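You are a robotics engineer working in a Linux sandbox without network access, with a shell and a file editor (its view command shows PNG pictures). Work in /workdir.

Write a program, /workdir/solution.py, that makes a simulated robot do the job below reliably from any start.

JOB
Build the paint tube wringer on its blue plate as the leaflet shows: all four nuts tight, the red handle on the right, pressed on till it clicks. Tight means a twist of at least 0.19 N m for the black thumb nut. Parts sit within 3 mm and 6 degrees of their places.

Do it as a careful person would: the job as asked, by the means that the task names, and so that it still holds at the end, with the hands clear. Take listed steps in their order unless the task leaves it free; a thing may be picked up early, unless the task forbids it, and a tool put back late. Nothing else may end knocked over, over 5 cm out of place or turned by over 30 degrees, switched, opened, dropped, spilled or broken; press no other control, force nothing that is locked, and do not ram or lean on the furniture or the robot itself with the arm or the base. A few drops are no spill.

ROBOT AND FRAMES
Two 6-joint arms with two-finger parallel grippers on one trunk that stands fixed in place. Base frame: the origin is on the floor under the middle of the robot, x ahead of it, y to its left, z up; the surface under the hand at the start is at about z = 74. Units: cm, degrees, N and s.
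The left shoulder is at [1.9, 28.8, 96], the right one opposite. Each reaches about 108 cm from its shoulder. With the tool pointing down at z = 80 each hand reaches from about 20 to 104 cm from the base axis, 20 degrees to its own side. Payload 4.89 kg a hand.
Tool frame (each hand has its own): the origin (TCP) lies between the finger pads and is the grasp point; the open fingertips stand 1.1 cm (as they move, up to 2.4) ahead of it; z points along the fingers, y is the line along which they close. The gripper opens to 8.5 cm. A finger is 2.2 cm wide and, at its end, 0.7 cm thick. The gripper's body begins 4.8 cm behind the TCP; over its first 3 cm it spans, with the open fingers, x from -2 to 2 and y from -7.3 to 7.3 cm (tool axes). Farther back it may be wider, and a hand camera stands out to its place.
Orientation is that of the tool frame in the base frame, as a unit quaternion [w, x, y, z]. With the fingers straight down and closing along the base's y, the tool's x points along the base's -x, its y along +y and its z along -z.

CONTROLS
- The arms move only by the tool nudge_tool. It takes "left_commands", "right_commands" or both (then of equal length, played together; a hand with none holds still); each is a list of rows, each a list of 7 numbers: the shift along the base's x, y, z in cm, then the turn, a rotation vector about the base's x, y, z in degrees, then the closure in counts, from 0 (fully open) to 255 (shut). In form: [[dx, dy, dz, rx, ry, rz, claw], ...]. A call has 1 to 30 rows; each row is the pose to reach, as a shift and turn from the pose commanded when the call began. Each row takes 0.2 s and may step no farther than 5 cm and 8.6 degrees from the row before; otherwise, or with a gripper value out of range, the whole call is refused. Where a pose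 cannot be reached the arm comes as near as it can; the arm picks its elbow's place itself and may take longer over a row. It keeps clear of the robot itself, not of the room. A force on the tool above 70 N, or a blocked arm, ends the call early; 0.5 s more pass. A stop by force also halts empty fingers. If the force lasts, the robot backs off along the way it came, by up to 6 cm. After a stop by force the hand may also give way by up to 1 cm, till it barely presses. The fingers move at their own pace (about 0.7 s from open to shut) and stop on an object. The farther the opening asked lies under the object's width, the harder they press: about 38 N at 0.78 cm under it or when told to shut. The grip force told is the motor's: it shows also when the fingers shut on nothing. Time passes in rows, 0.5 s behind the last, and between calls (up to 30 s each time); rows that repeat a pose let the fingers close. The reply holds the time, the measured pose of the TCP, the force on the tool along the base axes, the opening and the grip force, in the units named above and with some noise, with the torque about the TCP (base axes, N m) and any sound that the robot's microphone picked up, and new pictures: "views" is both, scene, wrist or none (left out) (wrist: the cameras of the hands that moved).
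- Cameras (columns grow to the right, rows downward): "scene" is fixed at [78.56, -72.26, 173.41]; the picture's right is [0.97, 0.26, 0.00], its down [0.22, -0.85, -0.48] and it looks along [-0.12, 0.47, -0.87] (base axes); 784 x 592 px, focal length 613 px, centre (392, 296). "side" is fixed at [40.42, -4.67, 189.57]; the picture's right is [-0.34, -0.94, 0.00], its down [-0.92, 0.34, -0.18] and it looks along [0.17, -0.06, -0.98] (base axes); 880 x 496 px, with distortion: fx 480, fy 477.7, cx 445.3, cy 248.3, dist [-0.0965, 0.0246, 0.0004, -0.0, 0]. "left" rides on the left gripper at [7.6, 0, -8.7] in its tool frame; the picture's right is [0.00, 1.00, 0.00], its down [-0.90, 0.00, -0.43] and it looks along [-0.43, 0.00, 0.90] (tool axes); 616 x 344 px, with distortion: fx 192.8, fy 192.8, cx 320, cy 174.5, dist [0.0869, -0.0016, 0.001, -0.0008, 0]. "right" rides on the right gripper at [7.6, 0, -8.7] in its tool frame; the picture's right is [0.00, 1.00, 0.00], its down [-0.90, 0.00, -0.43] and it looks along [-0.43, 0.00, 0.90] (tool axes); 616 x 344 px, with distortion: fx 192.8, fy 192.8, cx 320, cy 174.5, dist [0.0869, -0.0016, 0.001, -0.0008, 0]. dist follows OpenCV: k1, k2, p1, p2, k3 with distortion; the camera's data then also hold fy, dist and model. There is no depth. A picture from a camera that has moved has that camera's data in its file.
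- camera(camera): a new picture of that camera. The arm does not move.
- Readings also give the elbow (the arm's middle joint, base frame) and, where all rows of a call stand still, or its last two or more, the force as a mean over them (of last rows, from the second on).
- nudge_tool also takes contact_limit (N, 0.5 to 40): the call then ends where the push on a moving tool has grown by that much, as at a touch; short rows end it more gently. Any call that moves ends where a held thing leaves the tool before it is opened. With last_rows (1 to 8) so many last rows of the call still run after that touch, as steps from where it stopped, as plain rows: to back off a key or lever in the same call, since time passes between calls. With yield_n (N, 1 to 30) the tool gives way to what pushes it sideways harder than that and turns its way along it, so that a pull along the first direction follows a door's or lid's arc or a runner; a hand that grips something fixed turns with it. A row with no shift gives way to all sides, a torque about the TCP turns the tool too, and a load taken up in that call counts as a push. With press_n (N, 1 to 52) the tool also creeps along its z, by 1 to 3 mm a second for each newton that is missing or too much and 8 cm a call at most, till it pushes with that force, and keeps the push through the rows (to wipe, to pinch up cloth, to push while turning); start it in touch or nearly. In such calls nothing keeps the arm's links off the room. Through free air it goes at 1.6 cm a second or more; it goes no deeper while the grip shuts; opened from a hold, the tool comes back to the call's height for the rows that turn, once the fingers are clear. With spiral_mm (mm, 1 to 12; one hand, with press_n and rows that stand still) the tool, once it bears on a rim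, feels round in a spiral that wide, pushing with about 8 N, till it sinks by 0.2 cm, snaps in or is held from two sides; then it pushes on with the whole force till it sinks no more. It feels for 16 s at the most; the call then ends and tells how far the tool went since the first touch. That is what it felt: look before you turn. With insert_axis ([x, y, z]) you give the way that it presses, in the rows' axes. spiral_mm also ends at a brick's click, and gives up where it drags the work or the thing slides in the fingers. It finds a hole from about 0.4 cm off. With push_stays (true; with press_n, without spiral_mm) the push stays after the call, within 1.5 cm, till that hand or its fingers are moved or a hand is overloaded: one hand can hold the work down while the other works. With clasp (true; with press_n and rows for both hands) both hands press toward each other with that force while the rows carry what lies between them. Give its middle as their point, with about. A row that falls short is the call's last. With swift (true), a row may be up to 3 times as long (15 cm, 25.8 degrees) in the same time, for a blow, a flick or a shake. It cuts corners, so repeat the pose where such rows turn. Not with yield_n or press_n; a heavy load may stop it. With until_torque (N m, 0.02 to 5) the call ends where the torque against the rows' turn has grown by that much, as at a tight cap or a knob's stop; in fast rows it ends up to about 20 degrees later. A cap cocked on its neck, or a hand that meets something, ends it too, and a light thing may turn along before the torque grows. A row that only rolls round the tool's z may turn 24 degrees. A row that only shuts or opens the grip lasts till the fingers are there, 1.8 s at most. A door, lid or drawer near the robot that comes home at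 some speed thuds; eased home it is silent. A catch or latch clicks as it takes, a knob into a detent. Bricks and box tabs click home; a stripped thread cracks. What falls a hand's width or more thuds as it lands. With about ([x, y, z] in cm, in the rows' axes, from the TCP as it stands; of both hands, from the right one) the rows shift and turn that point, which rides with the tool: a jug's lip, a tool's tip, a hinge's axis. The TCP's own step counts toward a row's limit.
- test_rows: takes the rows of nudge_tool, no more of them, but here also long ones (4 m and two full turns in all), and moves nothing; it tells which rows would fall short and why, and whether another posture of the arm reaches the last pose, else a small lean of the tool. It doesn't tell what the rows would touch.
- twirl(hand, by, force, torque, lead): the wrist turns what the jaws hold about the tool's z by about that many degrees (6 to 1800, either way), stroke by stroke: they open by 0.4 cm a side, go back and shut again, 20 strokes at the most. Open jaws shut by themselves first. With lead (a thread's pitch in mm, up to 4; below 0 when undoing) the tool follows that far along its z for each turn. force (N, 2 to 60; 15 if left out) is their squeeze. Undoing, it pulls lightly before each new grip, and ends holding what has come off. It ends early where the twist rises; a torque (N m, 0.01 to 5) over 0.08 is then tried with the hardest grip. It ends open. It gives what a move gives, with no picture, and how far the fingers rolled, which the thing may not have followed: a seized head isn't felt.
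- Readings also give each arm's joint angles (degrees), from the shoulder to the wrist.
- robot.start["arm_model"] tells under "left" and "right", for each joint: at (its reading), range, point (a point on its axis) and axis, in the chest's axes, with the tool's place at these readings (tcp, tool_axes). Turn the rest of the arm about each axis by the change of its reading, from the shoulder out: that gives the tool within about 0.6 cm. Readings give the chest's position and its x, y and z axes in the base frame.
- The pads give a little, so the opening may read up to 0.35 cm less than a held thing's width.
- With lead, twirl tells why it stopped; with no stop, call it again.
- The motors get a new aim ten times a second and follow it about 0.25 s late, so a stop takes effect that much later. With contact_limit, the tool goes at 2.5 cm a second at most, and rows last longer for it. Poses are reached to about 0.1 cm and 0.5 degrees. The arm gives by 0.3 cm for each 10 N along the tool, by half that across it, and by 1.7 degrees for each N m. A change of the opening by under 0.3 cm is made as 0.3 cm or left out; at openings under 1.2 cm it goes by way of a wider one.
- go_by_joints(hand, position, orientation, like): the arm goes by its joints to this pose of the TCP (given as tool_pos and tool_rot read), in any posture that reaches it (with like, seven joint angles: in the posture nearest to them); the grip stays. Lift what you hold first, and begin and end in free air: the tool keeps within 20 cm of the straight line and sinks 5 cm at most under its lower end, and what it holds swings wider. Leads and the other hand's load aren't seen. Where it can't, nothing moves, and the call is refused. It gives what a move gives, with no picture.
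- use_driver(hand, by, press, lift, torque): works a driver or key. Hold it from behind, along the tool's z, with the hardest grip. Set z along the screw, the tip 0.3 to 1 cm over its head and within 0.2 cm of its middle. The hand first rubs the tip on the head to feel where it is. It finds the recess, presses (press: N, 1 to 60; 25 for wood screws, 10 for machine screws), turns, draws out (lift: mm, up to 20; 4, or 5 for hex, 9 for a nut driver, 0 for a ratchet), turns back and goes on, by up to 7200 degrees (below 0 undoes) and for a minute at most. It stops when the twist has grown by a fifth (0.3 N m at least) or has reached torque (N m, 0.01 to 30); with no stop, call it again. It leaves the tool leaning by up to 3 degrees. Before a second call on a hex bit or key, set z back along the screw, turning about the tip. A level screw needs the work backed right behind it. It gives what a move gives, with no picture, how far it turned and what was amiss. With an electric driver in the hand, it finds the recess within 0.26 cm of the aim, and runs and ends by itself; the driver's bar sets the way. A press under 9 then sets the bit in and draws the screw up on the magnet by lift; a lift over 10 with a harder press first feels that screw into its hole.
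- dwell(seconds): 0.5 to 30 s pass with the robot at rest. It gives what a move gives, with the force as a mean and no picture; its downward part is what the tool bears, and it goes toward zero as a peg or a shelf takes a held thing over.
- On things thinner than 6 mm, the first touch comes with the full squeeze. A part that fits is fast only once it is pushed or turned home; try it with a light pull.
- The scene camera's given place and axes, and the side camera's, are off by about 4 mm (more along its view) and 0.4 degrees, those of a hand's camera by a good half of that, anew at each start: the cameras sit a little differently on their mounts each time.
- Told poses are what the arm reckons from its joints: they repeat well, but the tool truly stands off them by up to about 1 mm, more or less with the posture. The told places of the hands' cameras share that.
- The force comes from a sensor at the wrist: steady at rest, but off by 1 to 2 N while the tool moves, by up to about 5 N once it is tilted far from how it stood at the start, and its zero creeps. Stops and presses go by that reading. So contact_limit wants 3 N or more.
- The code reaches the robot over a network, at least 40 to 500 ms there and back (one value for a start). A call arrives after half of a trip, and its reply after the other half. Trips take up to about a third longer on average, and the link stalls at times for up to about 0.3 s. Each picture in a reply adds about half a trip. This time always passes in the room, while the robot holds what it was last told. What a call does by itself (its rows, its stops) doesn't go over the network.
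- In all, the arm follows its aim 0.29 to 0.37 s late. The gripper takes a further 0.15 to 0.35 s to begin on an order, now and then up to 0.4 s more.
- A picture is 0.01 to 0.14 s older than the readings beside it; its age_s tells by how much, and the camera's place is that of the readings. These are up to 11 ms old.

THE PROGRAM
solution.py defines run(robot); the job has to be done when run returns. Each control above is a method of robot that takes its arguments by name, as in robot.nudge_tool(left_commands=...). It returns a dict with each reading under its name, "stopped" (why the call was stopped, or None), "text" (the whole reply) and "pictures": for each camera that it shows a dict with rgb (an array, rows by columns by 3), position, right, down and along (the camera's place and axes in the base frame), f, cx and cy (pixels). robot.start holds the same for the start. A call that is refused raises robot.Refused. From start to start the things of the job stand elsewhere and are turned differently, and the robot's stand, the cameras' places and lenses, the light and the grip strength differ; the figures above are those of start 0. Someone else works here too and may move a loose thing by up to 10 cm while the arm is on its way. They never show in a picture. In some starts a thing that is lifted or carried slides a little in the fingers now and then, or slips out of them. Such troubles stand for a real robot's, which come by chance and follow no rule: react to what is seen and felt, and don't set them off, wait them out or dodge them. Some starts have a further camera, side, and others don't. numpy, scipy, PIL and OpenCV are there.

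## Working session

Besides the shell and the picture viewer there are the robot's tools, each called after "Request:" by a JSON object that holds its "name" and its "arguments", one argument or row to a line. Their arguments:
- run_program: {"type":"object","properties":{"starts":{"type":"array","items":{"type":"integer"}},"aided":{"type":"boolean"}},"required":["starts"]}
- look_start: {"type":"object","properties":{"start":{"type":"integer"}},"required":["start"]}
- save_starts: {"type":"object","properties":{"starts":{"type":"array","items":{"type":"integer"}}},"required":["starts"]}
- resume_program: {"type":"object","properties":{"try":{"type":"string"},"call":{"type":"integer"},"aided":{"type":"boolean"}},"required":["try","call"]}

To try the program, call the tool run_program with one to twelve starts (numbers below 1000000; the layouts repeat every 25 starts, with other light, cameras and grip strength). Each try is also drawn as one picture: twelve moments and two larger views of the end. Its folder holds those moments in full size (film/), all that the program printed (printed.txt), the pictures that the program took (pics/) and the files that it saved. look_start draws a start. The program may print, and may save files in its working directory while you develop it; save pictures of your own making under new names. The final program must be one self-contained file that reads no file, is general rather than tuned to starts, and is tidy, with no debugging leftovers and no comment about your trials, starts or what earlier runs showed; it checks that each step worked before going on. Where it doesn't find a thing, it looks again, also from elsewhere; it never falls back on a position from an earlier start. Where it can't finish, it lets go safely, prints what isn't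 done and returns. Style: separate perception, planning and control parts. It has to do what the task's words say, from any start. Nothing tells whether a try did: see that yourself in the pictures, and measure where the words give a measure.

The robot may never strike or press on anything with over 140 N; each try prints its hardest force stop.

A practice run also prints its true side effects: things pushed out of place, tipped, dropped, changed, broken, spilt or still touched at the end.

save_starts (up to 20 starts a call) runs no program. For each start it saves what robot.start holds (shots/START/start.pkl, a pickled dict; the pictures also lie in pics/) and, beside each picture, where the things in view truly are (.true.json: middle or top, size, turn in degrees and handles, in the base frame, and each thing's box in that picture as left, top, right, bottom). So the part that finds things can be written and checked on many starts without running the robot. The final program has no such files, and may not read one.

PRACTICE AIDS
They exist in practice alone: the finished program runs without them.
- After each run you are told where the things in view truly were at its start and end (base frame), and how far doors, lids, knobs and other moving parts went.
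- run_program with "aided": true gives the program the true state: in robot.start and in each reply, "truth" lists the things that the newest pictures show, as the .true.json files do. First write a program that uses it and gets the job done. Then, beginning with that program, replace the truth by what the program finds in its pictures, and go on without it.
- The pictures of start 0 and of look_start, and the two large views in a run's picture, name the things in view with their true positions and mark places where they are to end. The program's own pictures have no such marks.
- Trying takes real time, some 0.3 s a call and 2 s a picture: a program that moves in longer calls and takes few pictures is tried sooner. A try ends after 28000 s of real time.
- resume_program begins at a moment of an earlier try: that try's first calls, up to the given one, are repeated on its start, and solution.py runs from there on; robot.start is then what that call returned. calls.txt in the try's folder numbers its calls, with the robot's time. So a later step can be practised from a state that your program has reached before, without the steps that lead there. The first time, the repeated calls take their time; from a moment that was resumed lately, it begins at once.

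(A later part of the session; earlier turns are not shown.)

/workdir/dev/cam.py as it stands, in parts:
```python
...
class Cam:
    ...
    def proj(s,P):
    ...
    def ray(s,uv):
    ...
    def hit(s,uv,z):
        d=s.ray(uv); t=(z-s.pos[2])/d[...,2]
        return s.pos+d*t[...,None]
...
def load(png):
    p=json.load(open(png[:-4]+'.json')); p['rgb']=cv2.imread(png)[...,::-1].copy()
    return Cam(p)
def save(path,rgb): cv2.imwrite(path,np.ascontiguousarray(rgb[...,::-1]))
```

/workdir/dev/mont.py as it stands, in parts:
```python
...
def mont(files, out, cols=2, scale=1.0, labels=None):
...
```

View /workdir/v/a.png

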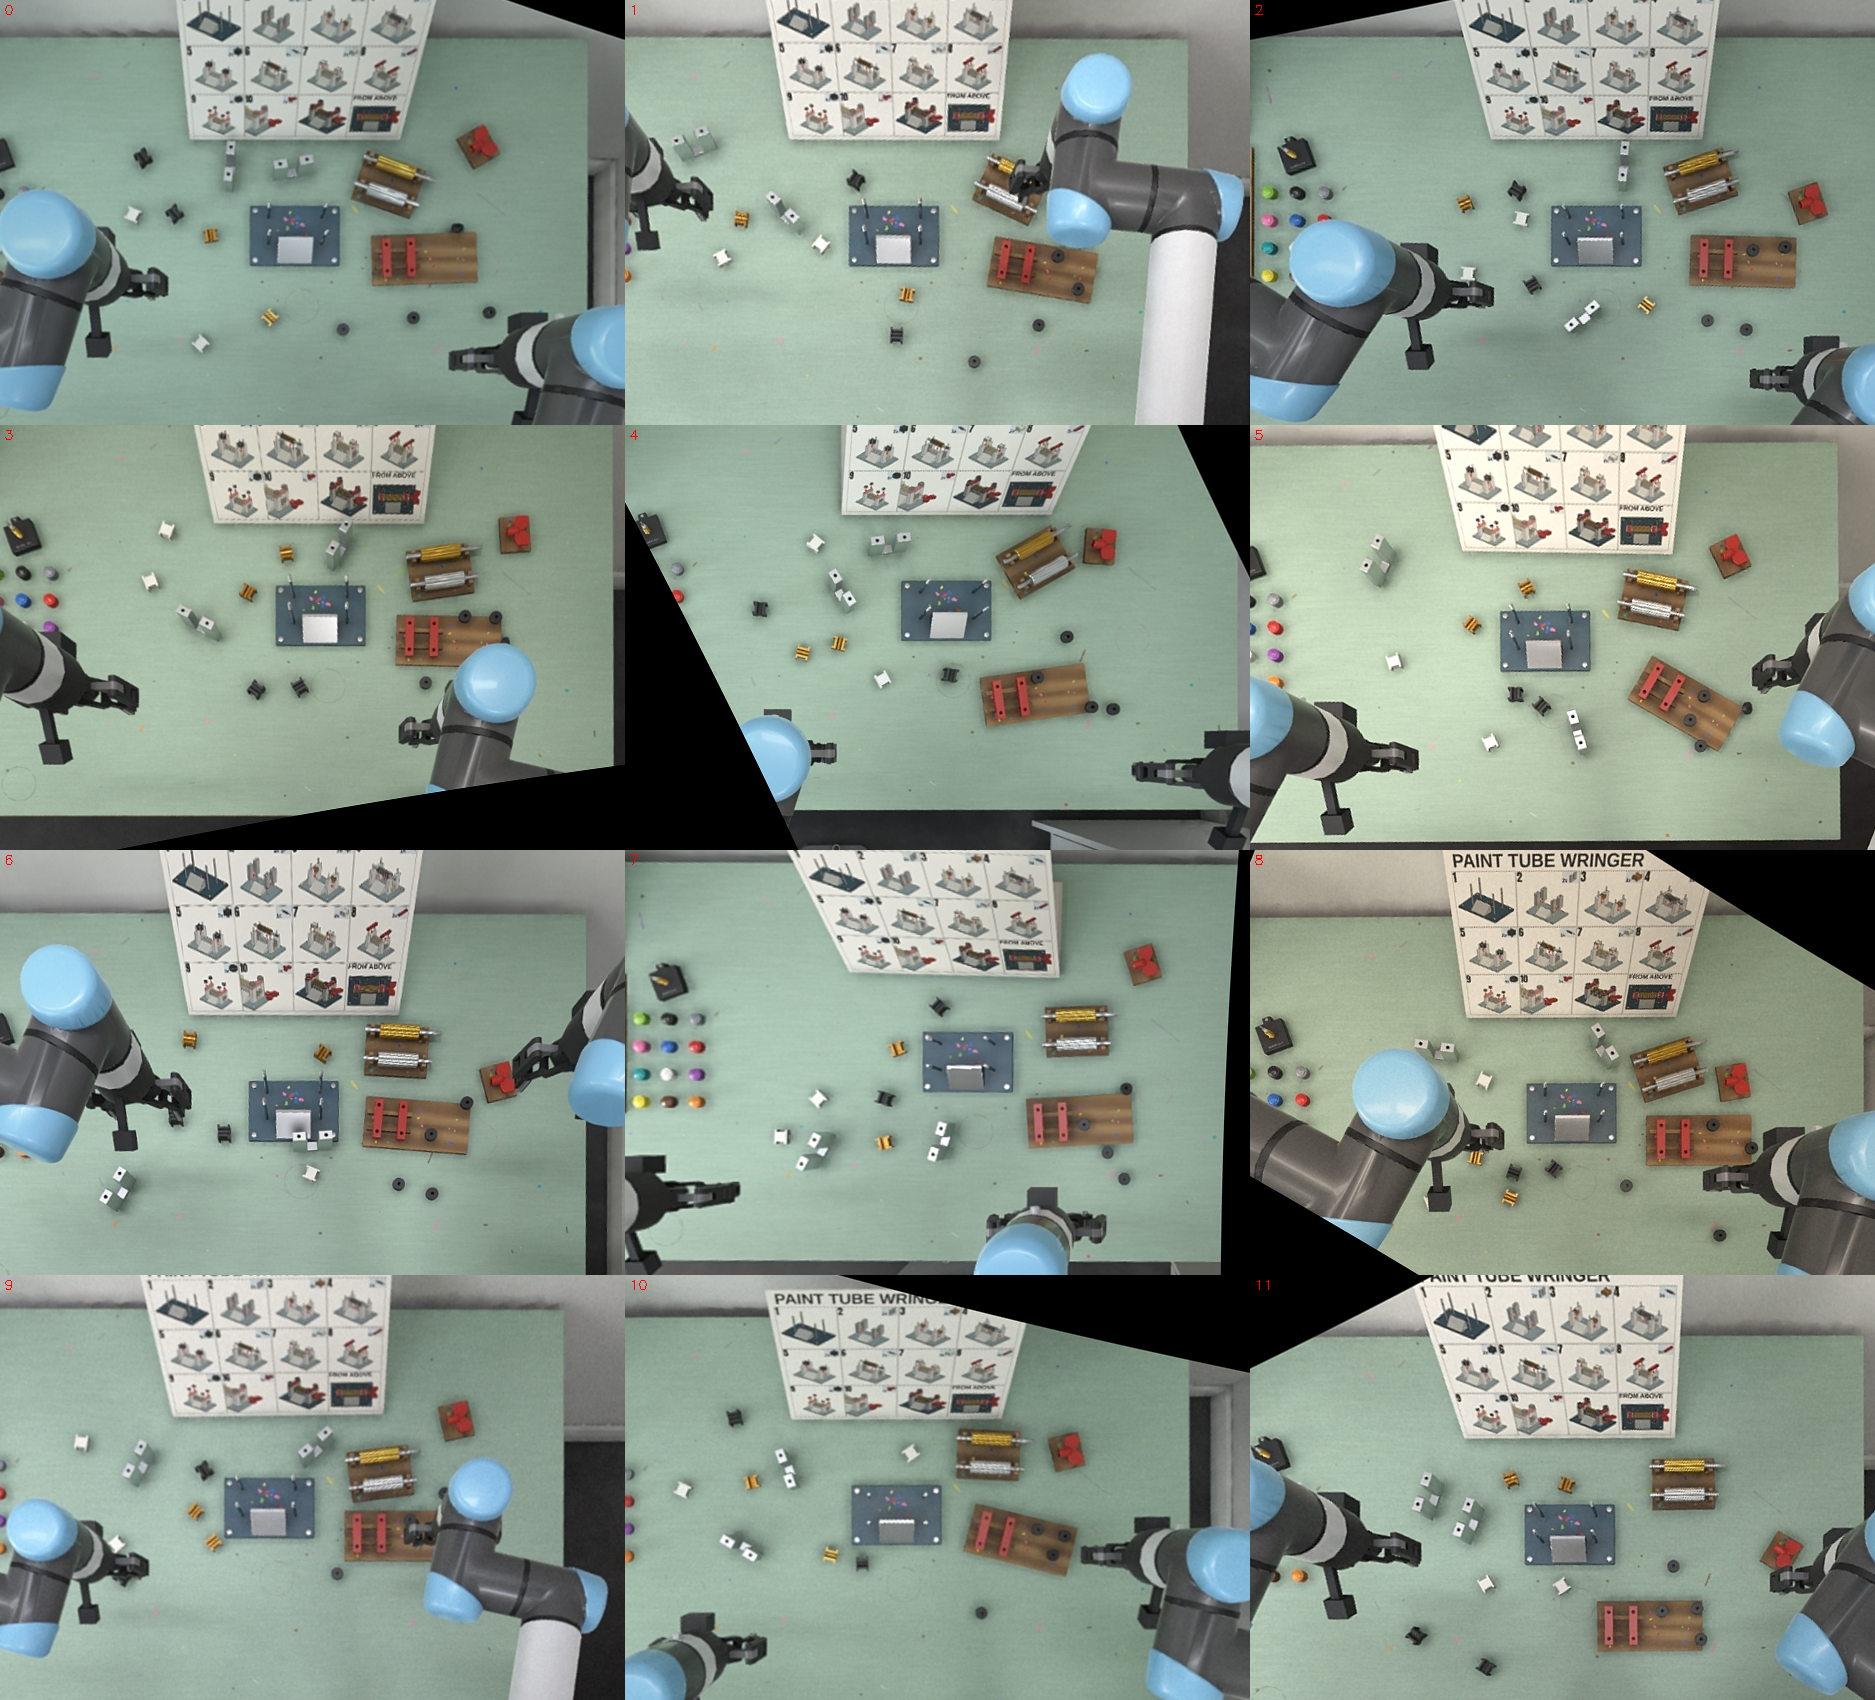

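View /workdir/v/b.png

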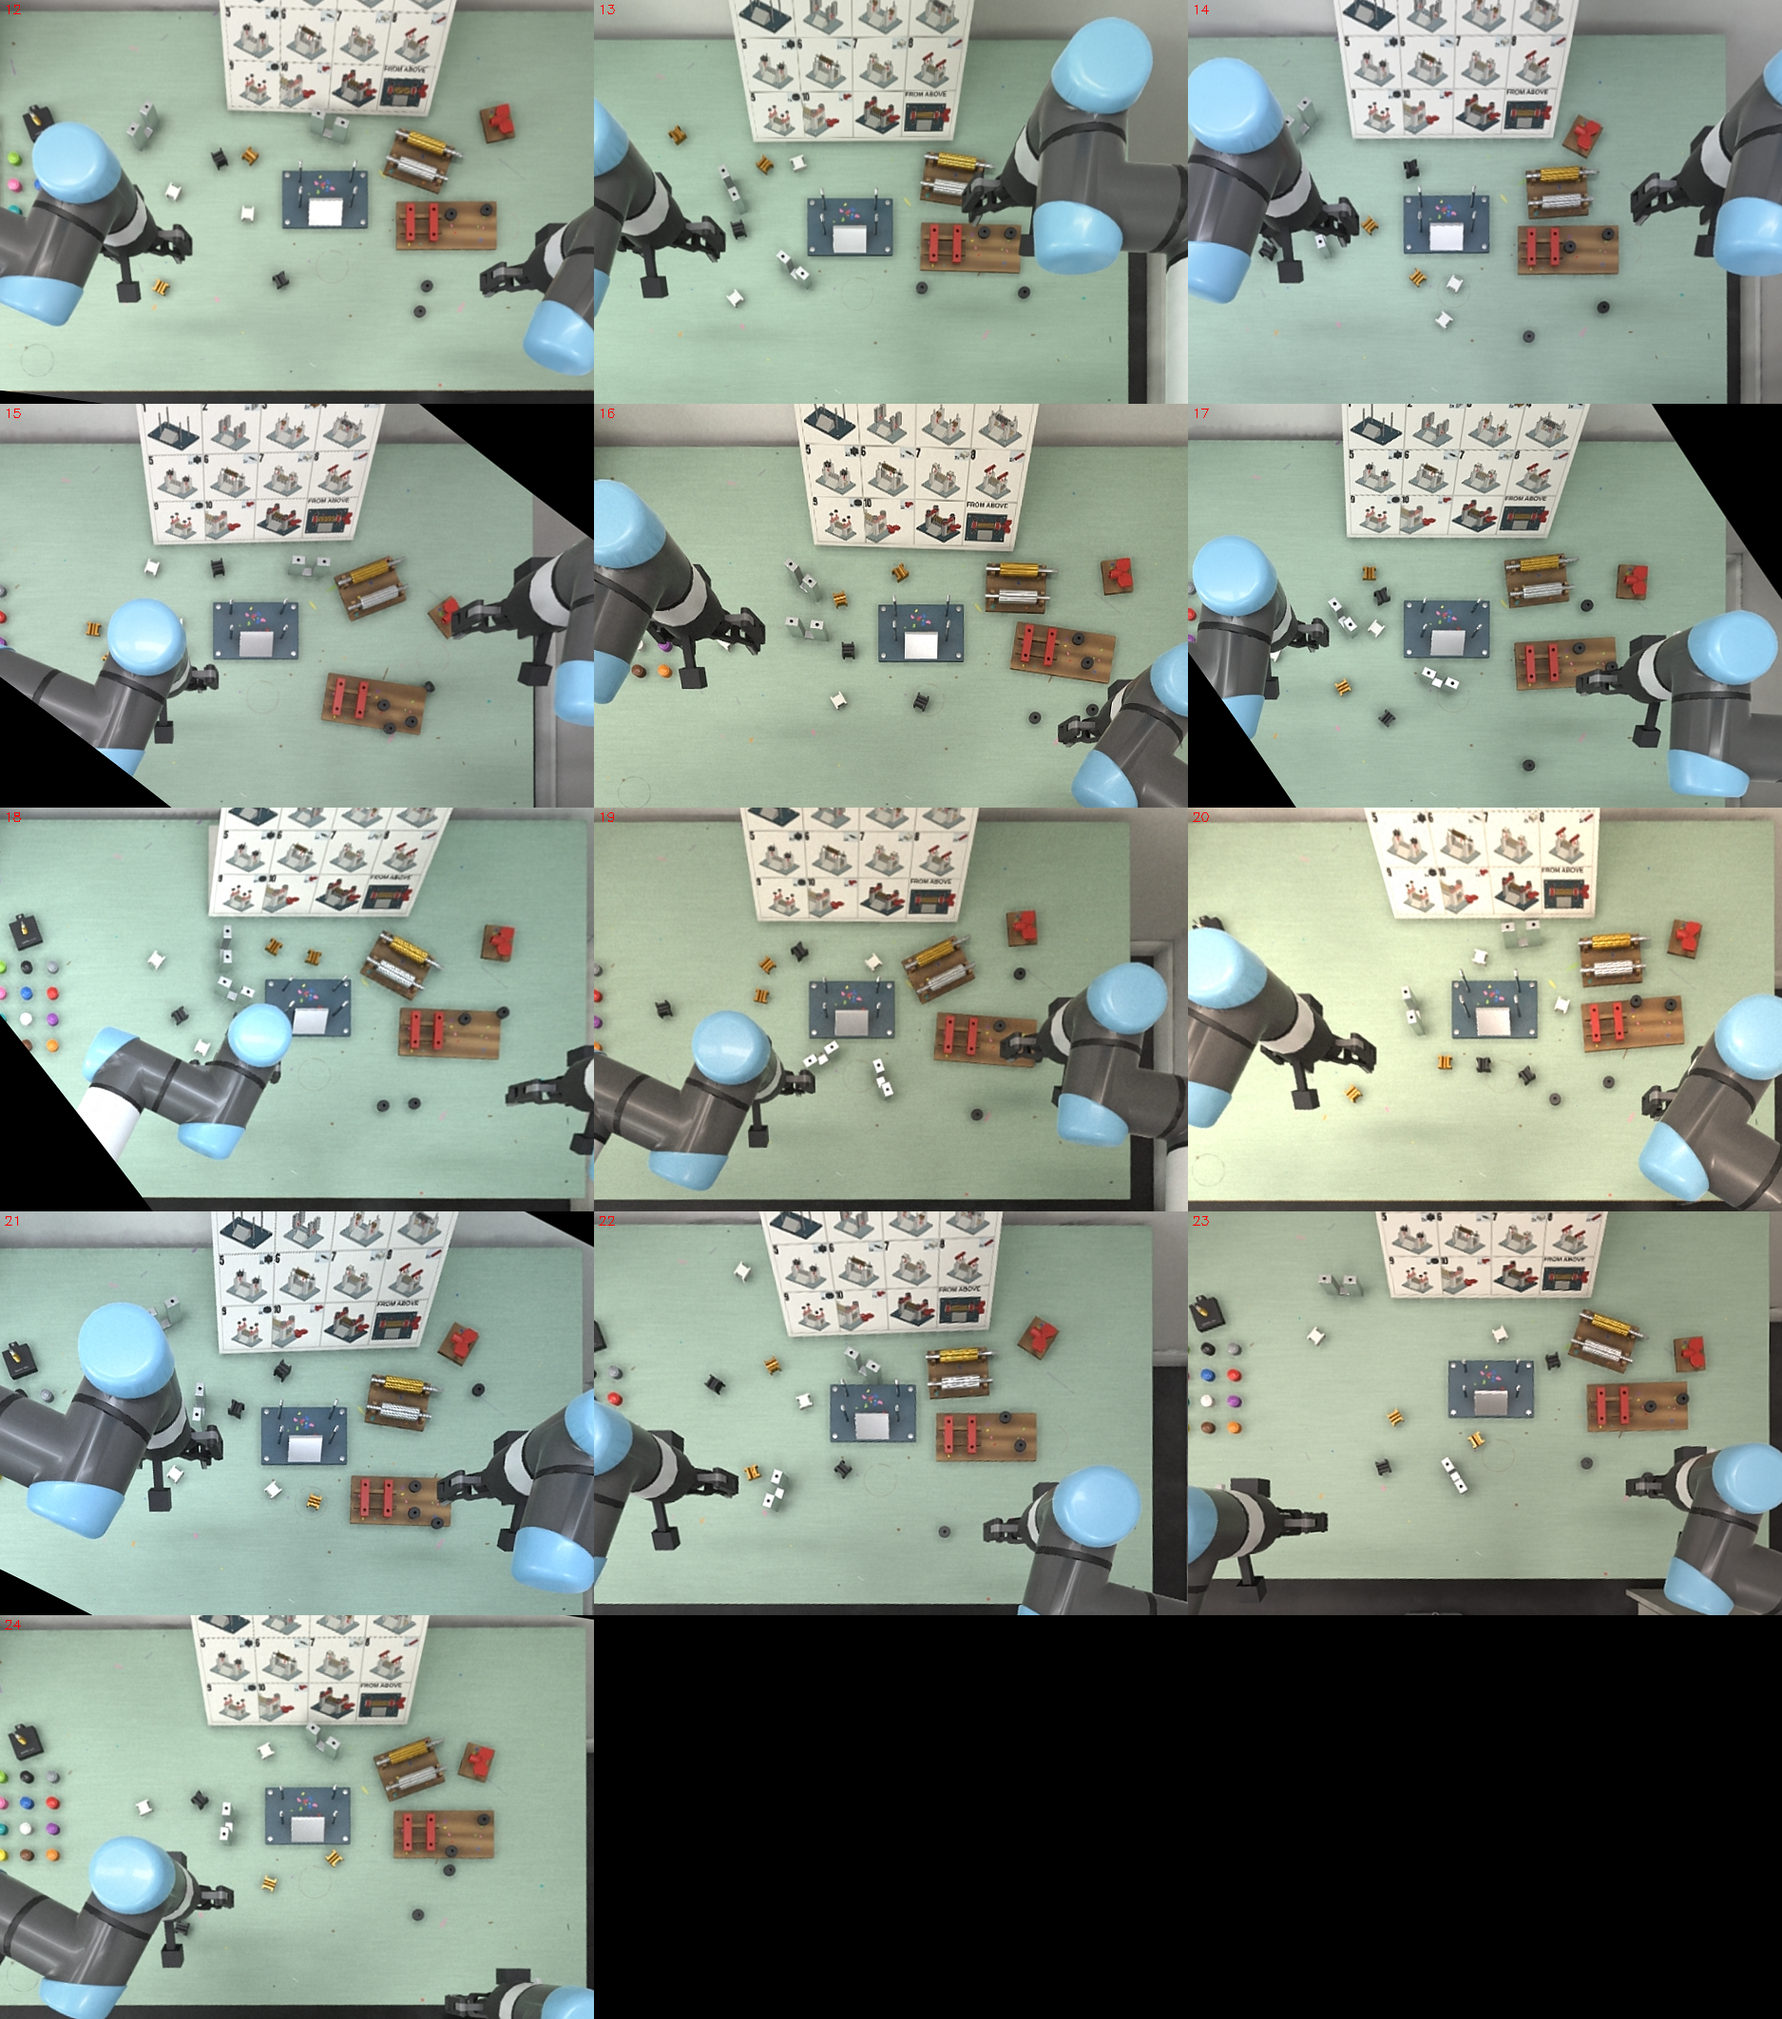

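```bash
cd /workdir; python3 - <<'E'
import sys; sys.path.insert(0,'/workdir/dev')
from cam import *
a=load('shots/0/pics/000_scene.png'); b=load('shots/0/pics/000_side.png')
def tri(cs,uvs):
    A=np.zeros((3,3));B=np.zeros(3)
    for c,u in zip(cs,uvs):
        d=c.ray(u); M=np.eye(3)-np.outer(d,d); A+=M;B+=M@c.pos
    return np.linalg.solve(A,B)
print(tri([a,b],[(693,138),(285,28)]), tri([a,b],[(560,214),(329,163)]),tri([a,b],[(528,412),(486,109)]))
print(a.hit((528,412),74),a.hit((560,214),74), a.hit((643,441),74))
print(a.hit((423,237),74.6),a.hit((482,249),74.6),a.hit((464,330),74.6),a.hit((400,316),74.6))
print(a.hit((505,505),76))
E
cat > dev/ctl.py <<'E'
import numpy as np
from scipy.spatial.transform import Rotation as Rot
def qR(q): return Rot.from_quat([q[1],q[2],q[3],q[0]]).as_matrix()
DOWN=np.diag([-1.,1,-1])
def rz(a): return Rot.from_euler('z',a,degrees=True).as_matrix()
def ry(a): return Rot.from_euler('y',a,degrees=True).as_matrix()
def rx(a): return Rot.from_euler('x',a,degrees=True).as_matrix()
class Arm:
    def __init__(s,robot,side):
        s.r=robot; s.side=side; st=robot.start; s.last=st
        s.p=np.array(st[side+'_tool_pos'],float); s.R=qR(st[side+'_tool_rot']); s.claw=0
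    def go(s,p=None,R=None,claw=None,step=4.5,astep=8,hold=0,**kw):
        p=s.p if p is None else np.array(p,float); R=s.R if R is None else R
        if claw is not None: s.claw=claw
        while True:
            d=p-s.p; rv=Rot.from_matrix(R@s.R.T).as_rotvec(degrees=True)
            n=max(1,int(np.ceil(max(np.linalg.norm(d)/step,np.linalg.norm(rv)/astep))))
            m=min(n,30-hold)
            rows=[[*(d*k/n),*(rv*k/n),s.claw] for k in range(1,m+1)]
            if m==n: rows+= [rows[-1]]*hold
            k2=dict(kw)
            if m<n: k2.pop('views',None)
            o=s.r.nudge_tool(**{s.side+'_commands':[[float(x) for x in r[:6]]+[int(r[6])] for r in rows]},**k2)
            s.last=o
            if o['stopped']:
                s.p=np.array(o[s.side+'_tool_pos'],float); s.R=qR(o[s.side+'_tool_rot']); print('STOP',o['stopped']); return o
            s.p=s.p+d*m/n; s.R=Rot.from_rotvec(rv*m/n,degrees=True).as_matrix()@s.R
            if m==n: return o
    def show(s,tag=''):
        o=s.last; h=s.side
        print(tag,o['time'],'cmd',s.p.round(2),'err',(np.array(o[h+'_tool_pos'])-s.p).round(2),Rot.from_matrix(qR(o[h+'_tool_rot'])@s.R.T).as_rotvec(degrees=True).round(2),'F',o[h+'_ft_force'],'T',o[h+'_ft_torque'],'open',o[h+'_opening'],o[h+'_grasp_force'],o[h+'_joint angles'])
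E
cat dev/ctl.py > solution.py; cat >> solution.py <<'E'
import time
def run(robot):
    L=Arm(robot,'left'); Rr=Arm(robot,'right')
    t=time.time()
    o=L.go([55,35,110]); print(o['text']); print(list(o.keys()))
    A=Rr
    R=ry(-55)@DOWN
    A.go([70,-20,105],R); A.show()
    for z,x in [(98,98.5),(90,94),(84,89)]:
        for y in [4,-6,-15,-24][::(1 if z!=90 else -1)]:
            if z==84: continue
            A.go([x-3,y,z],R,views='wrist',hold=2); A.show()
    print(time.time()-t)
    A.go([75,-20,100],R)
    A.go([75,-20,100],DOWN)
    for p in [(73,-13,90),(73,-13,86),(73,3,80),(77,10,80),(76,18,80),(76,18,90),(80,-1,86),(80,-32,86),(82,-33,82),(68,-34,82),(56,-38,79),(74,-46,80),(88,-50,84),(88,-50,81)]:
        A.go([p[0],p[1],max(p[2],A.p[2],88)]); A.go(p,views='wrist',hold=2); A.show(); A.go([p[0],p[1],88])
    print(time.time()-t)
E
```

```text
[107.21027781   3.89454242 104.859832  ] [92.23762478  8.14121217 73.44686549] [ 92.0767167  -34.88985207  74.27588014]
[ 92.22375465 -34.72249781  74.        ] [92.17134601  7.7037538  74.        ] [111.19749149 -34.78282325  74.        ]
[67.01417454 -5.1427428  74.6       ] [78.63989845 -4.94677251 74.6       ] [ 78.76912126 -22.79917027  74.6       ] [ 67.00407215 -23.00944919  74.6       ]
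[ 90.7902418  -50.99801184  76.        ]
```

```bash
cd /workdir; cat dev/ctl.py > solution.py; cat >> solution.py <<'E'
import time
def run(robot):
    L=Arm(robot,'left'); Rr=Arm(robot,'right')
    t=time.time()
    o=L.go([55,40,110]); print(o['text']); print(list(o.keys()))
    A=Rr
    R=ry(-40)@DOWN
    A.go([80,-20,105],R); A.show()
    for z in [101,93,86.5]:
        for y in [2.5,-8,-18.5,-29][::(1 if z!=93 else -1)]:
            A.go([92.2+(z-74)*.485-3.2,y,z],R,views='wrist',hold=2); A.show()
    print(time.time()-t)
    A.go([75,-20,100],R)
    A.go([75,-20,100],DOWN)
    for p in [(73,-14,92),(76,-14,87),(72.5,3,79),(76.6,10,80),(76.4,18,79),(80,-1,86),(82,-33,86),(82,-33,81),(68,-34,81),(56,-38,78),(74,-46,80),(90,-51,84),(90,-51,81)]:
        A.go([p[0],p[1],max(p[2],A.p[2],88)]); A.go(p,views='wrist',hold=2); A.show(); A.go([p[0],p[1],max(88,p[2])])
    print(time.time()-t)
E
```

```text
(no output)
```

Request:
{"name": "run_program", "arguments": {
  "starts": [0],
  "aided": true
}}

```text
start 0: the program ran to its end; ended at 91 s after 55 calls; force stops 0; side effects: none; picture: runs/003_start0/film.png
truly, at the start (base frame, cm): wringer cheek middle [85.0, -13.3, 77.1], turned 10.0 degrees; bronze bearing block middle [56.1, -9.0, 74.7], turned 48.0 degrees; black spacer block middle [76.6, 9.9, 75.2], turned 41.0 degrees; white bearing block middle [50.9, 4.7, 74.7], turned -43.0 degrees; red bridge bar middle [67.7, -32.0, 76.1], turned -88.0 degrees; wringer cheek middle [85.2, -1.2, 77.1], turned 85.0 degrees; bronze bearing block middle [72.5, 2.8, 74.7], turned 8.0 degrees; black spacer block middle [87.6, 16.2, 75.2], turned -144.0 degrees; white bearing block middle [76.4, 18.2, 74.7], turned -25.0 degrees;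 red bridge bar middle [67.9, -36.8, 76.1], turned -88.0 degrees; silver roller middle [80.1, -31.8, 76.7], turned 136.0 degrees; gold roller middle [85.1, -34.5, 76.7], turned 116.0 degrees; black thumb nut middle [53.8, -23.7, 74.6], turned 23.0 degrees; black thumb nut middle [56.1, -37.7, 74.6], turned -56.0 degrees; black thumb nut middle [57.2, -52.9, 74.6], turned -55.0 degrees; black thumb nut middle [73.9, -46.4, 75.1], turned -178.0 degrees
truly, at the end (base frame, cm): wringer cheek middle [85.0, -13.3, 77.1], turned 10.0 degrees; bronze bearing block middle [56.1, -9.0, 74.7], turned 48.0 degrees; black spacer block middle [76.6, 9.9, 75.2], turned 41.0 degrees; white bearing block middle [50.9, 4.7, 74.7], turned -43.0 degrees; red bridge bar middle [67.7, -32.0, 76.1], turned -88.0 degrees; wringer cheek middle [85.2, -1.2, 77.1], turned 85.0 degrees; bronze bearing block middle [72.5, 2.8, 74.7], turned 8.0 degrees; black spacer block middle [87.6, 16.2, 75.2], turned -144.0 degrees; white bearing block middle [76.4, 18.2, 74.7], turned -25.0 degrees; red bridge bar middle [67.9, -36.8, 76.1], turned -88.0 degrees; silver roller middle [80.1, -31.8, 76.7], turned 136.0 degrees; gold roller middle [85.1, -34.5, 76.7], turned 116.0 degrees; black thumb nut middle [53.8, -23.7, 74.6], turned 23.0 degrees; black thumb nut middle [56.1, -37.7, 74.6], turned -56.0 degrees; black thumb nut middle [57.2, -52.9, 74.6], turned -55.0 degrees; black thumb nut middle [73.9, -46.4, 75.1], turned -178.0 degrees
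17, -0.09] open 8.53 0.0 [6.0, 52.0, 0.0, 74.2, 166.1, 93.8, 4.5]
 28.1 cmd [ 95.06 -29.    86.5 ] err [-2.54 -2.55  0.47] [-0.04  0.01  0.11] F [-0.9, 0.9, -0.7] T [-0.1, -0.15, -0.06] open 8.53 0.1 [-2.4, 49.4, 0.0, 79.4, 168.8, 88.4, -1.9]
20.080997228622437
 35.0 cmd [ 73. -14.  92.] err [-2.49 -2.52  0.45] [ 0.11 -0.    0.11] F [-1.1, 0.4, 0.5] T [-0.05, -0.16, 0.01] open 8.53 0.1 [10.4, 31.3, 0.0, 82.3, 113.6, 89.9, 10.3]
 38.8 cmd [ 76. -14.  87.] err [-2.45 -2.49  0.41] [ 0.11 -0.    0.11] F [-0.6, 0.5, 0.2] T [-0.08, -0.08, 0.02] open 8.53 0.1 [10.0, 37.8, 0.0, 79.4, 117.3, 89.9, 9.9]
 45.1 cmd [72.5  3.  79. ] err [-2.5  -2.56  0.45] [ 0.11 -0.    0.11] F [-0.9, 0.0, 0.3] T [-0.02, -0.11, -0.02] open 8.53 0.0 [23.5, 48.9, 0.0, 72.3, 121.3, 89.9, 23.4]
 49.3 cmd [76.6 10.  80. ] err [-2.5  -2.57  0.41] [ 0.11 -0.    0.11] F [-1.2, 0.5, 1.4] T [-0.08, -0.15, 0.0] open 8.53 0.0 [26.8, 58.6, 0.0, 51.6, 110.3, 89.9, 26.7]
 53.5 cmd [76.4 18.  79. ] err [-2.51 -2.51  0.38] [ 0.11 -0.    0.11] F [-0.4, 0.9, -0.4] T [-0.14, -0.06, -0.02] open 8.53 0.0 [31.6, 68.4, 0.0, 33.4, 101.9, 89.9, 31.5]
 58.1 cmd [80. -1. 86.] err [-2.52 -2.48  0.41] [ 0.11 -0.    0.11] F [-0.9, 0.9, 0.5] T [-0.15, -0.13, -0.01] open 8.53 0.0 [18.8, 50.6, 0.0, 57.8, 108.4, 89.9, 18.7]
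 63.1 cmd [ 82. -33.  86.] err [-2.5  -2.52  0.41] [ 0.11 -0.    0.11] F [-0.8, 0.8, 0.7] T [-0.15, -0.1, -0.02] open 8.53 0.0 [-5.5, 40.5, 0.0, 76.4, 116.8, 89.9, -5.5]
 66.9 cmd [ 82. -33.  81.] err [-2.47 -2.51  0.42] [ 0.11 -0.    0.11] F [-0.9, -0.1, 0.6] T [0.01, -0.12, -0.01] open 8.53 0.1 [-5.4, 43.9, 0.0, 78.5, 122.4, 89.9, -5.5]
 71.5 cmd [ 68. -34.  81.] err [-2.54 -2.55  0.44] [ 0.11 -0.    0.11] F [-0.9, 0.2, 0.0] T [-0.04, -0.14, -0.01] open 8.53 0.0 [-7.8, 28.7, 0.0, 106.2, 134.8, 89.9, -7.8]
 76.1 cmd [ 56. -38.  78.] err [-2.51 -2.52  0.41] [ 0.11 -0.    0.11] F [-0.3, 1.2, 0.4] T [-0.2, -0.02, -0.02] open 8.53 0.1 [-14.6, 20.4, 0.0, 127.6, 147.9, 89.9, -14.7]
 81.2 cmd [ 74. -46.  80.] err [-2.51 -2.48  0.4 ] [ 0.11 -0.    0.11] F [-0.8, 0.4, -0.2] T [-0.07, -0.13, 0.0] open 8.53 0.1 [-17.4, 35.9, 0.0, 95.3, 131.1, 89.9, -17.5]
 85.6 cmd [ 90. -51.  84.] err [-2.48 -2.51  0.44] [ 0.11 -0.    0.11] F [-0.8, 0.6, 0.3] T [-0.1, -0.11, -0.01] open 8.53 0.1 [-17.4, 53.4, 0.0, 55.4, 108.8, 89.9, -17.5]
 89.3 cmd [ 90. -51.  81.] err [-2.54 -2.56  0.41] [ 0.11 -0.    0.11] F [-0.8, 0.5, 0.1] T [-0.09, -0.12, 0.0] open 8.53 0.1 [-17.5, 55.1, 0.0, 56.9, 112.0, 89.9, -17.5]
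63.28356051445007
```

```bash
cd /workdir; ls runs/* runs/*/pics; head -60 runs/003_start0/printed.txt | cut -c1-400; head -20 runs/003_start0/calls.txt | cut -c1-300
```

```text
runs/003_start0:
calls.txt
film
film.png
pics
printed.txt
solution.py

runs/003_start0/pics:
000_left.json
000_left.png
000_right.json
000_right.png
000_scene.json
000_scene.png
000_side.json
000_side.png
003_right.json
003_right.png
005_right.json
005_right.png
006_right.json
006_right.png
007_right.json
007_right.png
009_right.json
009_right.png
010_right.json
010_right.png
011_right.json
011_right.png
013_right.json
013_right.png
014_right.json
014_right.png
015_right.json
015_right.png
017_right.json
017_right.png
018_right.json
018_right.png
023_right.json
023_right.png
027_right.json
027_right.png
031_right.json
031_right.png
035_right.json
035_right.png
038_right.json
038_right.png
042_right.json
042_right.png
046_right.json
046_right.png
050_right.json
050_right.png
053_right.json
053_right.png
057_right.json
057_right.png
061_right.json
061_right.png
065_right.json
065_right.png
068_right.json
068_right.png
time: 2.2
left_tool_pos: [54.94, 39.97, 110.01]
left_tool_rot: [0.0, 0.001, 1.0, -0.002]
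left_ft_force: [0.1, -0.5, 0.1]
left_ft_torque: [0.06, -0.01, -0.01]
left_opening: 8.53
left_grasp_force: 0.0
left_joint angles: [-13.6, -2.5, 0.0, 98.7, 96.2, 89.8, -13.6]
left_elbow: [4.32, 40.89, 138.52]
right_tool_pos: [45.16, -38.76, 109.51]
right_tool_rot: [0.001, 0.0, 1.0, -0.002]
right_ft_force: [-0.1, -0.2, 0.0]
right_ft_torque: [0.02, -0.02, -0.01]
right_opening: 8.53
right_grasp_force: 0.1
right_joint angles: [-15.1, -16.7, 0.0, 111.1, 94.5, 90.2, -15.1]
right_elbow: [-5.61, -38.11, 136.71]
left joints allow a turn about the tool's z of: [160.0, -180.0]
chest position: [-0.01, 0.01, 96.02]
chest axes: [[1.0, 0.0001, 0.0], [-0.0001, 1.0, -0.0001], [0.0, 0.0001, 1.0]]
['stopped', 'text', 'time', 'left_tool_pos', 'left_tool_rot', 'left_ft_force', 'left_ft_torque', 'left_opening', 'left_grasp_force', 'left_joint angles', 'left_elbow', 'right_tool_pos', 'right_tool_rot', 'right_ft_force', 'right_ft_torque', 'right_opening', 'right_grasp_force', 'right_joint angles', 'right_elbow', "left joints allow a turn about the tool's z of", 'chest position', 'chest axes', 't
 4.8 cmd [ 80. -20. 105.] err [-0.07 -0.04 -0.04] [-0.28  0.48 -0.23] F [-1.0, 0.6, -0.8] T [-0.06, -0.19, -0.03] open 8.53 0.0 [8.3, 25.2, 0.0, 90.8, 155.2, 95.5, 6.4]
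 7.4 cmd [102.1   2.5 101. ] err [-2.56 -2.48  0.44] [-0.11  0.12 -0.04] F [-1.5, 1.1, -0.2] T [-0.1, -0.19, -0.07] open 8.53 0.0 [19.6, 76.9, 0.0, 1.2, 116.3, 102.5, 15.3]
 9.3 cmd [102.1  -8.  101. ] err [-2.52 -2.52  0.43] [-0.04  0.01  0.11] F [-1.1, 1.1, -1.3] T [-0.12, -0.24, -0.09] open 8.53 0.1 [12.8, 58.8, 0.0, 37.7, 135.8, 98.1, 9.8]
 11.3 cmd [102.1 -18.5 101. ] err [-2.53 -2.54  0.41] [-0.04  0.01  0.11] F [-1.5, 0.5, -0.7] T [-0.04, -0.21, -0.03] open 8.53 0.3 [5.5, 52.4, 0.0, 49.9, 142.2, 93.4, 4.1]
 13.2 cmd [102.1 -29.  101. ] err [-2.52 -2.54  0.45] [-0.04  0.01  0.11] F [-1.0, 0.7, -0.9] T [-0.07, -0.17, -0.08] open 8.53 0.1 [-2.2, 49.0, 0.0, 56.2, 145.2, 88.5, -1.7]
 14.9 cmd [ 98.22 -29.    93.  ] err [-2.56 -2.52  0.42] [-0.04  0.01  0.11] F [-0.9, 0.3, -0.2] T [-0.01, -0.13, -0.01] open 8.53 0.0 [-2.3, 48.1, 0.0, 70.7, 158.8, 88.4, -1.8]
 16.8 cmd [ 98.22 -18.5   93.  ] err [-2.52 -2.5   0.4 ] [-0.04  0.01  0.11] F [-0.9, 0.3, -1.2] T [-0.03, -0.2, -0.03] open 8.53 0.0 [5.8, 50.9, 0.0, 65.2, 156.0, 93.6, 4.4]
 18.7 cmd [98.22 -8.   93.  ] err [-2.55 -2.51  0.42] [-0.04  0.01  0.11] F [-1.2, 0.2, -0.3] T [-0.01, -0.18, 0.0] open 8.53 0.1 [13.4, 55.7, 0.0, 55.7, 150.7, 98.5, 10.3]
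 20.7 cmd [98.22  2.5  93.  ] err [-2.55 -2.53  0.39] [-0.04  0.01  0.11] F [-0.8, 0.1, -0.1] T [0.01, -0.11, 0.0] open 8.53 0.1 [20.5, 63.7, 0.0, 39.7, 141.6, 102.9, 15.9]
 22.4 cmd [95.06  2.5  86.5 ] err [-2.53 -2.47  0.43] [-0.04  0.01  0.11] F [-0.8, 0.7, 0.4] T [-0.05, -0.04, -0.06] open 8.53 0.2 [21.3, 62.7, 0.0, 51.7, 152.5, 103.4, 16.5]
 24.3 cmd [95.06 -8.   86.5 ] err [-2.5  -2.5   0.46] [-0.04  0.01  0.11] F [-1.0, 1.0, -0.4] T [-0.12, -0.14, -0.08] open 8.53 0.0 [13.9, 56.2, 0.0, 65.3, 160.7, 98.8, 10.7]
 26.2 cmd [ 95.06 -18.5   86.5 ] err [-2.51 -2.52  0.4 ] [-0.04  0.01  0.11] F [-1.3, 1.2, -0.7] T [-0.11, -0.17, -0.09] open 8.53 0.0 [6.0, 52.0, 0.0, 74.2, 166.1, 93.8, 4.5]
 28.1 cmd [ 95.06 -29.    86.5 ] err [-2.54 -2.55  0.47] [-0.04  0.01  0.11] F [-0.9, 0.9, -0.7] T [-0.1, -0.15, -0.06] open 8.53 0.1 [-2.4, 49.4, 0.0, 79.4, 168.8, 88.4, -1.9]
20.080997228622437
 35.0 cmd [ 73. -14.  92.] err [-2.49 -2.52  0.45] [ 0.11 -0.    0.11] F [-1.1, 0.4, 0.5] T [-0.05, -0.16, 0.01] open 8.53 0.1 [10.4, 31.3, 0.0, 82.3, 113.6, 89.9, 10.3]
 38.8 cmd [ 76. -14.  87.] err [-2.45 -2.49  0.41] [ 0.11 -0.    0.11] F [-0.6, 0.5, 0.2] T [-0.08, -0.08, 0.02] open 8.53 0.1 [10.0, 37.8, 0.0, 79.4, 117.3, 89.9, 9.9]
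 45.1 cmd [72.5  3.  79. ] err [-2.5  -2.56  0.45] [ 0.11 -0.    0.11] F [-0.9, 0.0, 0.3] T [-0.02, -0.11, -0.02] open 8.53 0.0 [23.5, 48.9, 0.0, 72.3, 121.3, 89.9, 23.4]
 49.3 cmd [76.6 10.  80. ] err [-2.5  -2.57  0.41] [ 0.11 -0.    0.11] F [-1.2, 0.5, 1.4] T [-0.08, -0.15, 0.0] open 8.53 0.0 [26.8, 58.6, 0.0, 51.6, 110.3, 89.9, 26.7]
 53.5 cmd [76.4 18.  79. ] err [-2.51 -2.51  0.38] [ 0.11 -0.    0.11] F [-0.4, 0.9, -0.4] T [-0.14, -0.06, -0.02] open 8.53 0.0 [31.6, 68.4, 0.0, 33.4, 101.9, 89.9, 31.5]
 58.1 cmd [80. -1. 86.] err [-2.52 -2.48  0.41] [ 0.11 -0.    0.11] F [-0.9, 0.9, 0.5] T [-0.15, -0.13, -0.01] open 8.53 0.0 [18.8, 50.6, 0.0, 57.8, 108.4, 89.9, 18.7]
 63.1 cmd [ 82. -33.  86.] err [-2.5  -2.52  0.41] [ 0.11 -0.    0.11] F [-0.8, 0.8, 0.7] T [-0.15, -0.1, -0.02] open 8.53 0.0 [-5.5, 40.5, 0.0, 76.4, 116.8, 89.9, -5.5]
 66.9 cmd [ 82. -33.  81.] err [-2.47 -2.51  0.42] [ 0.11 -0.    0.11] F [-0.9, -0.1, 0.6] T [0.01, -0.12, -0.01] open 8.53 0.1 [-5.4, 43.9, 0.0, 78.5, 122.4, 89.9, -5.5]
 71.5 cmd [ 68. -34.  81.] err [-2.54 -2.55  0.44] [ 0.11 -0.    0.11] F [-0.9, 0.2, 0.0] T [-0.04, -0.14, -0.01] open 8.53 0.0 [-7.8, 28.7, 0.0, 106.2, 134.8, 89.9, -7.8]
 76.1 cmd [ 56. -38.  78.] err [-2.51 -2.52  0.41] [ 0.11 -0.    0.11] F [-0.3, 1.2, 0.4] T [-0.2, -0.02, -0.02] open 8.53 0.1 [-14.6, 20.4, 0.0, 127.6, 147.9, 89.9, -14.7]
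 81.2 cmd [ 74. -46.  80.] err [-2.51 -2.48  0.4 ] [ 0.11 -0.    0.11] F [-0.8, 0.4, -0.2] T [-0.07, -0.13, 0.0] open 8.53 0.1 [-17.4, 35.9, 0.0, 95.3, 131.1, 89.9, -17.5]
 85.6 cmd [ 90. -51.  84.] err [-2.48 -2.51  0.44] [ 0.11 -0.    0.11] F [-0.8, 0.6, 0.3] T [-0.1, -0.11, -0.01] open 8.53 0.1 [-17.4, 53.4, 0.0, 55.4, 108.8, 89.9, -17.5]
 89.3 cmd [ 90. -51.  81.] err [-2.54 -2.56  0.41] [ 0.11 -0.    0.11] F [-0.8, 0.5, 0.1] T [-0.09, -0.12, 0.0] open 8.53 0.1 [-17.5, 55.1, 0.0, 56.9, 112.0, 89.9, -17.5]
63.28356051445007
1 2.2 s nudge_tool
2 4.8 s nudge_tool
3 7.4 s nudge_tool
4 9.3 s nudge_tool
5 11.3 s nudge_tool
6 13.2 s nudge_tool
7 14.9 s nudge_tool
8 16.8 s nudge_tool
9 18.7 s nudge_tool
10 20.7 s nudge_tool
11 22.4 s nudge_tool
12 24.3 s nudge_tool
13 26.2 s nudge_tool
14 28.1 s nudge_tool
15 30.2 s nudge_tool
16 32.1 s nudge_tool
17 33.3 s nudge_tool
18 35.0 s nudge_tool
19 36.1 s nudge_tool
20 37.1 s nudge_tool
```

View /workdir/runs/003_start0/film.png

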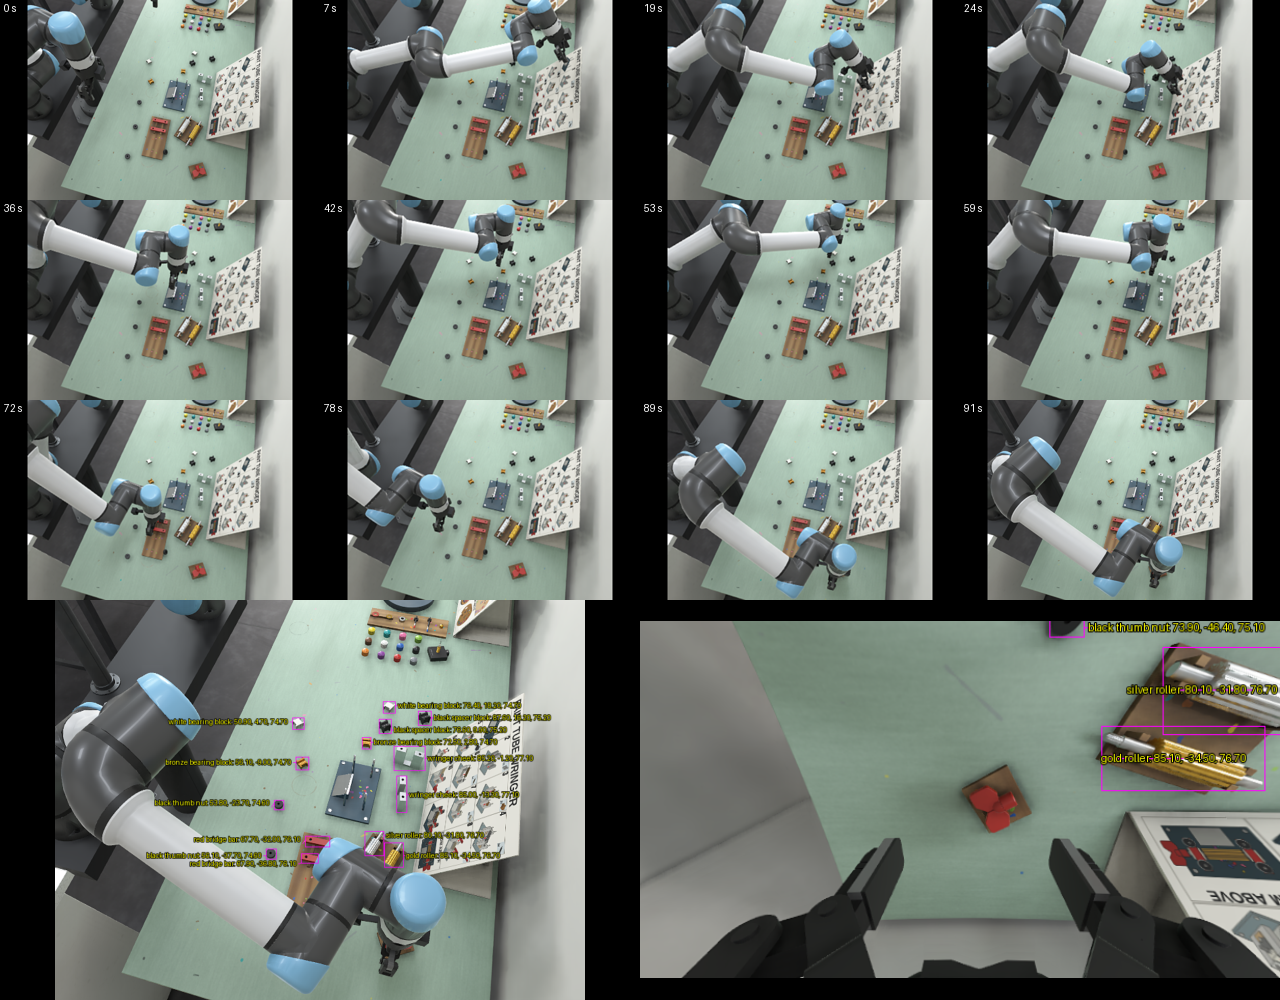

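```bash
cd /workdir; python3 - <<'E'
import sys; sys.path.insert(0,'/workdir/dev')
from cam import *; from mont import mont
import glob
fs=sorted(glob.glob('runs/003_start0/pics/0*_right.png'))[1:]
cs=[load(f) for f in fs[:12]]
o=np.array([92.2,8.0,74.]); u=np.array([0,-1.,0]); v=np.array([15,0,30.9]); v/=np.linalg.norm(v)
res=0.025
U,V=np.meshgrid(np.arange(0,43,res),np.arange(34.5,0,-res))
P=o+U[...,None]*u+V[...,None]*v
best=np.full(U.shape,1e9); out=np.zeros(U.shape+(3,),np.uint8)
for c in cs:
    uv=c.proj(P).astype(np.float32)
    d=np.linalg.norm(P-c.pos,axis=-1)
    ok=(uv[...,0]>0)&(uv[...,0]<615)&(uv[...,1]>0)&((uv[...,1]<200)|((uv[...,1]<300)&(abs(uv[...,0]-320)<65)))
    d[~ok]=1e9
    m=d<best; best[m]=d[m]
    out[m]=cv2.remap(c.rgb,uv[...,0],uv[...,1],cv2.INTER_CUBIC)[m]
save('v/leaf.png',out)
mont(fs[12:],'v/b.png',3,1)
E
```

```text
(no output)
```

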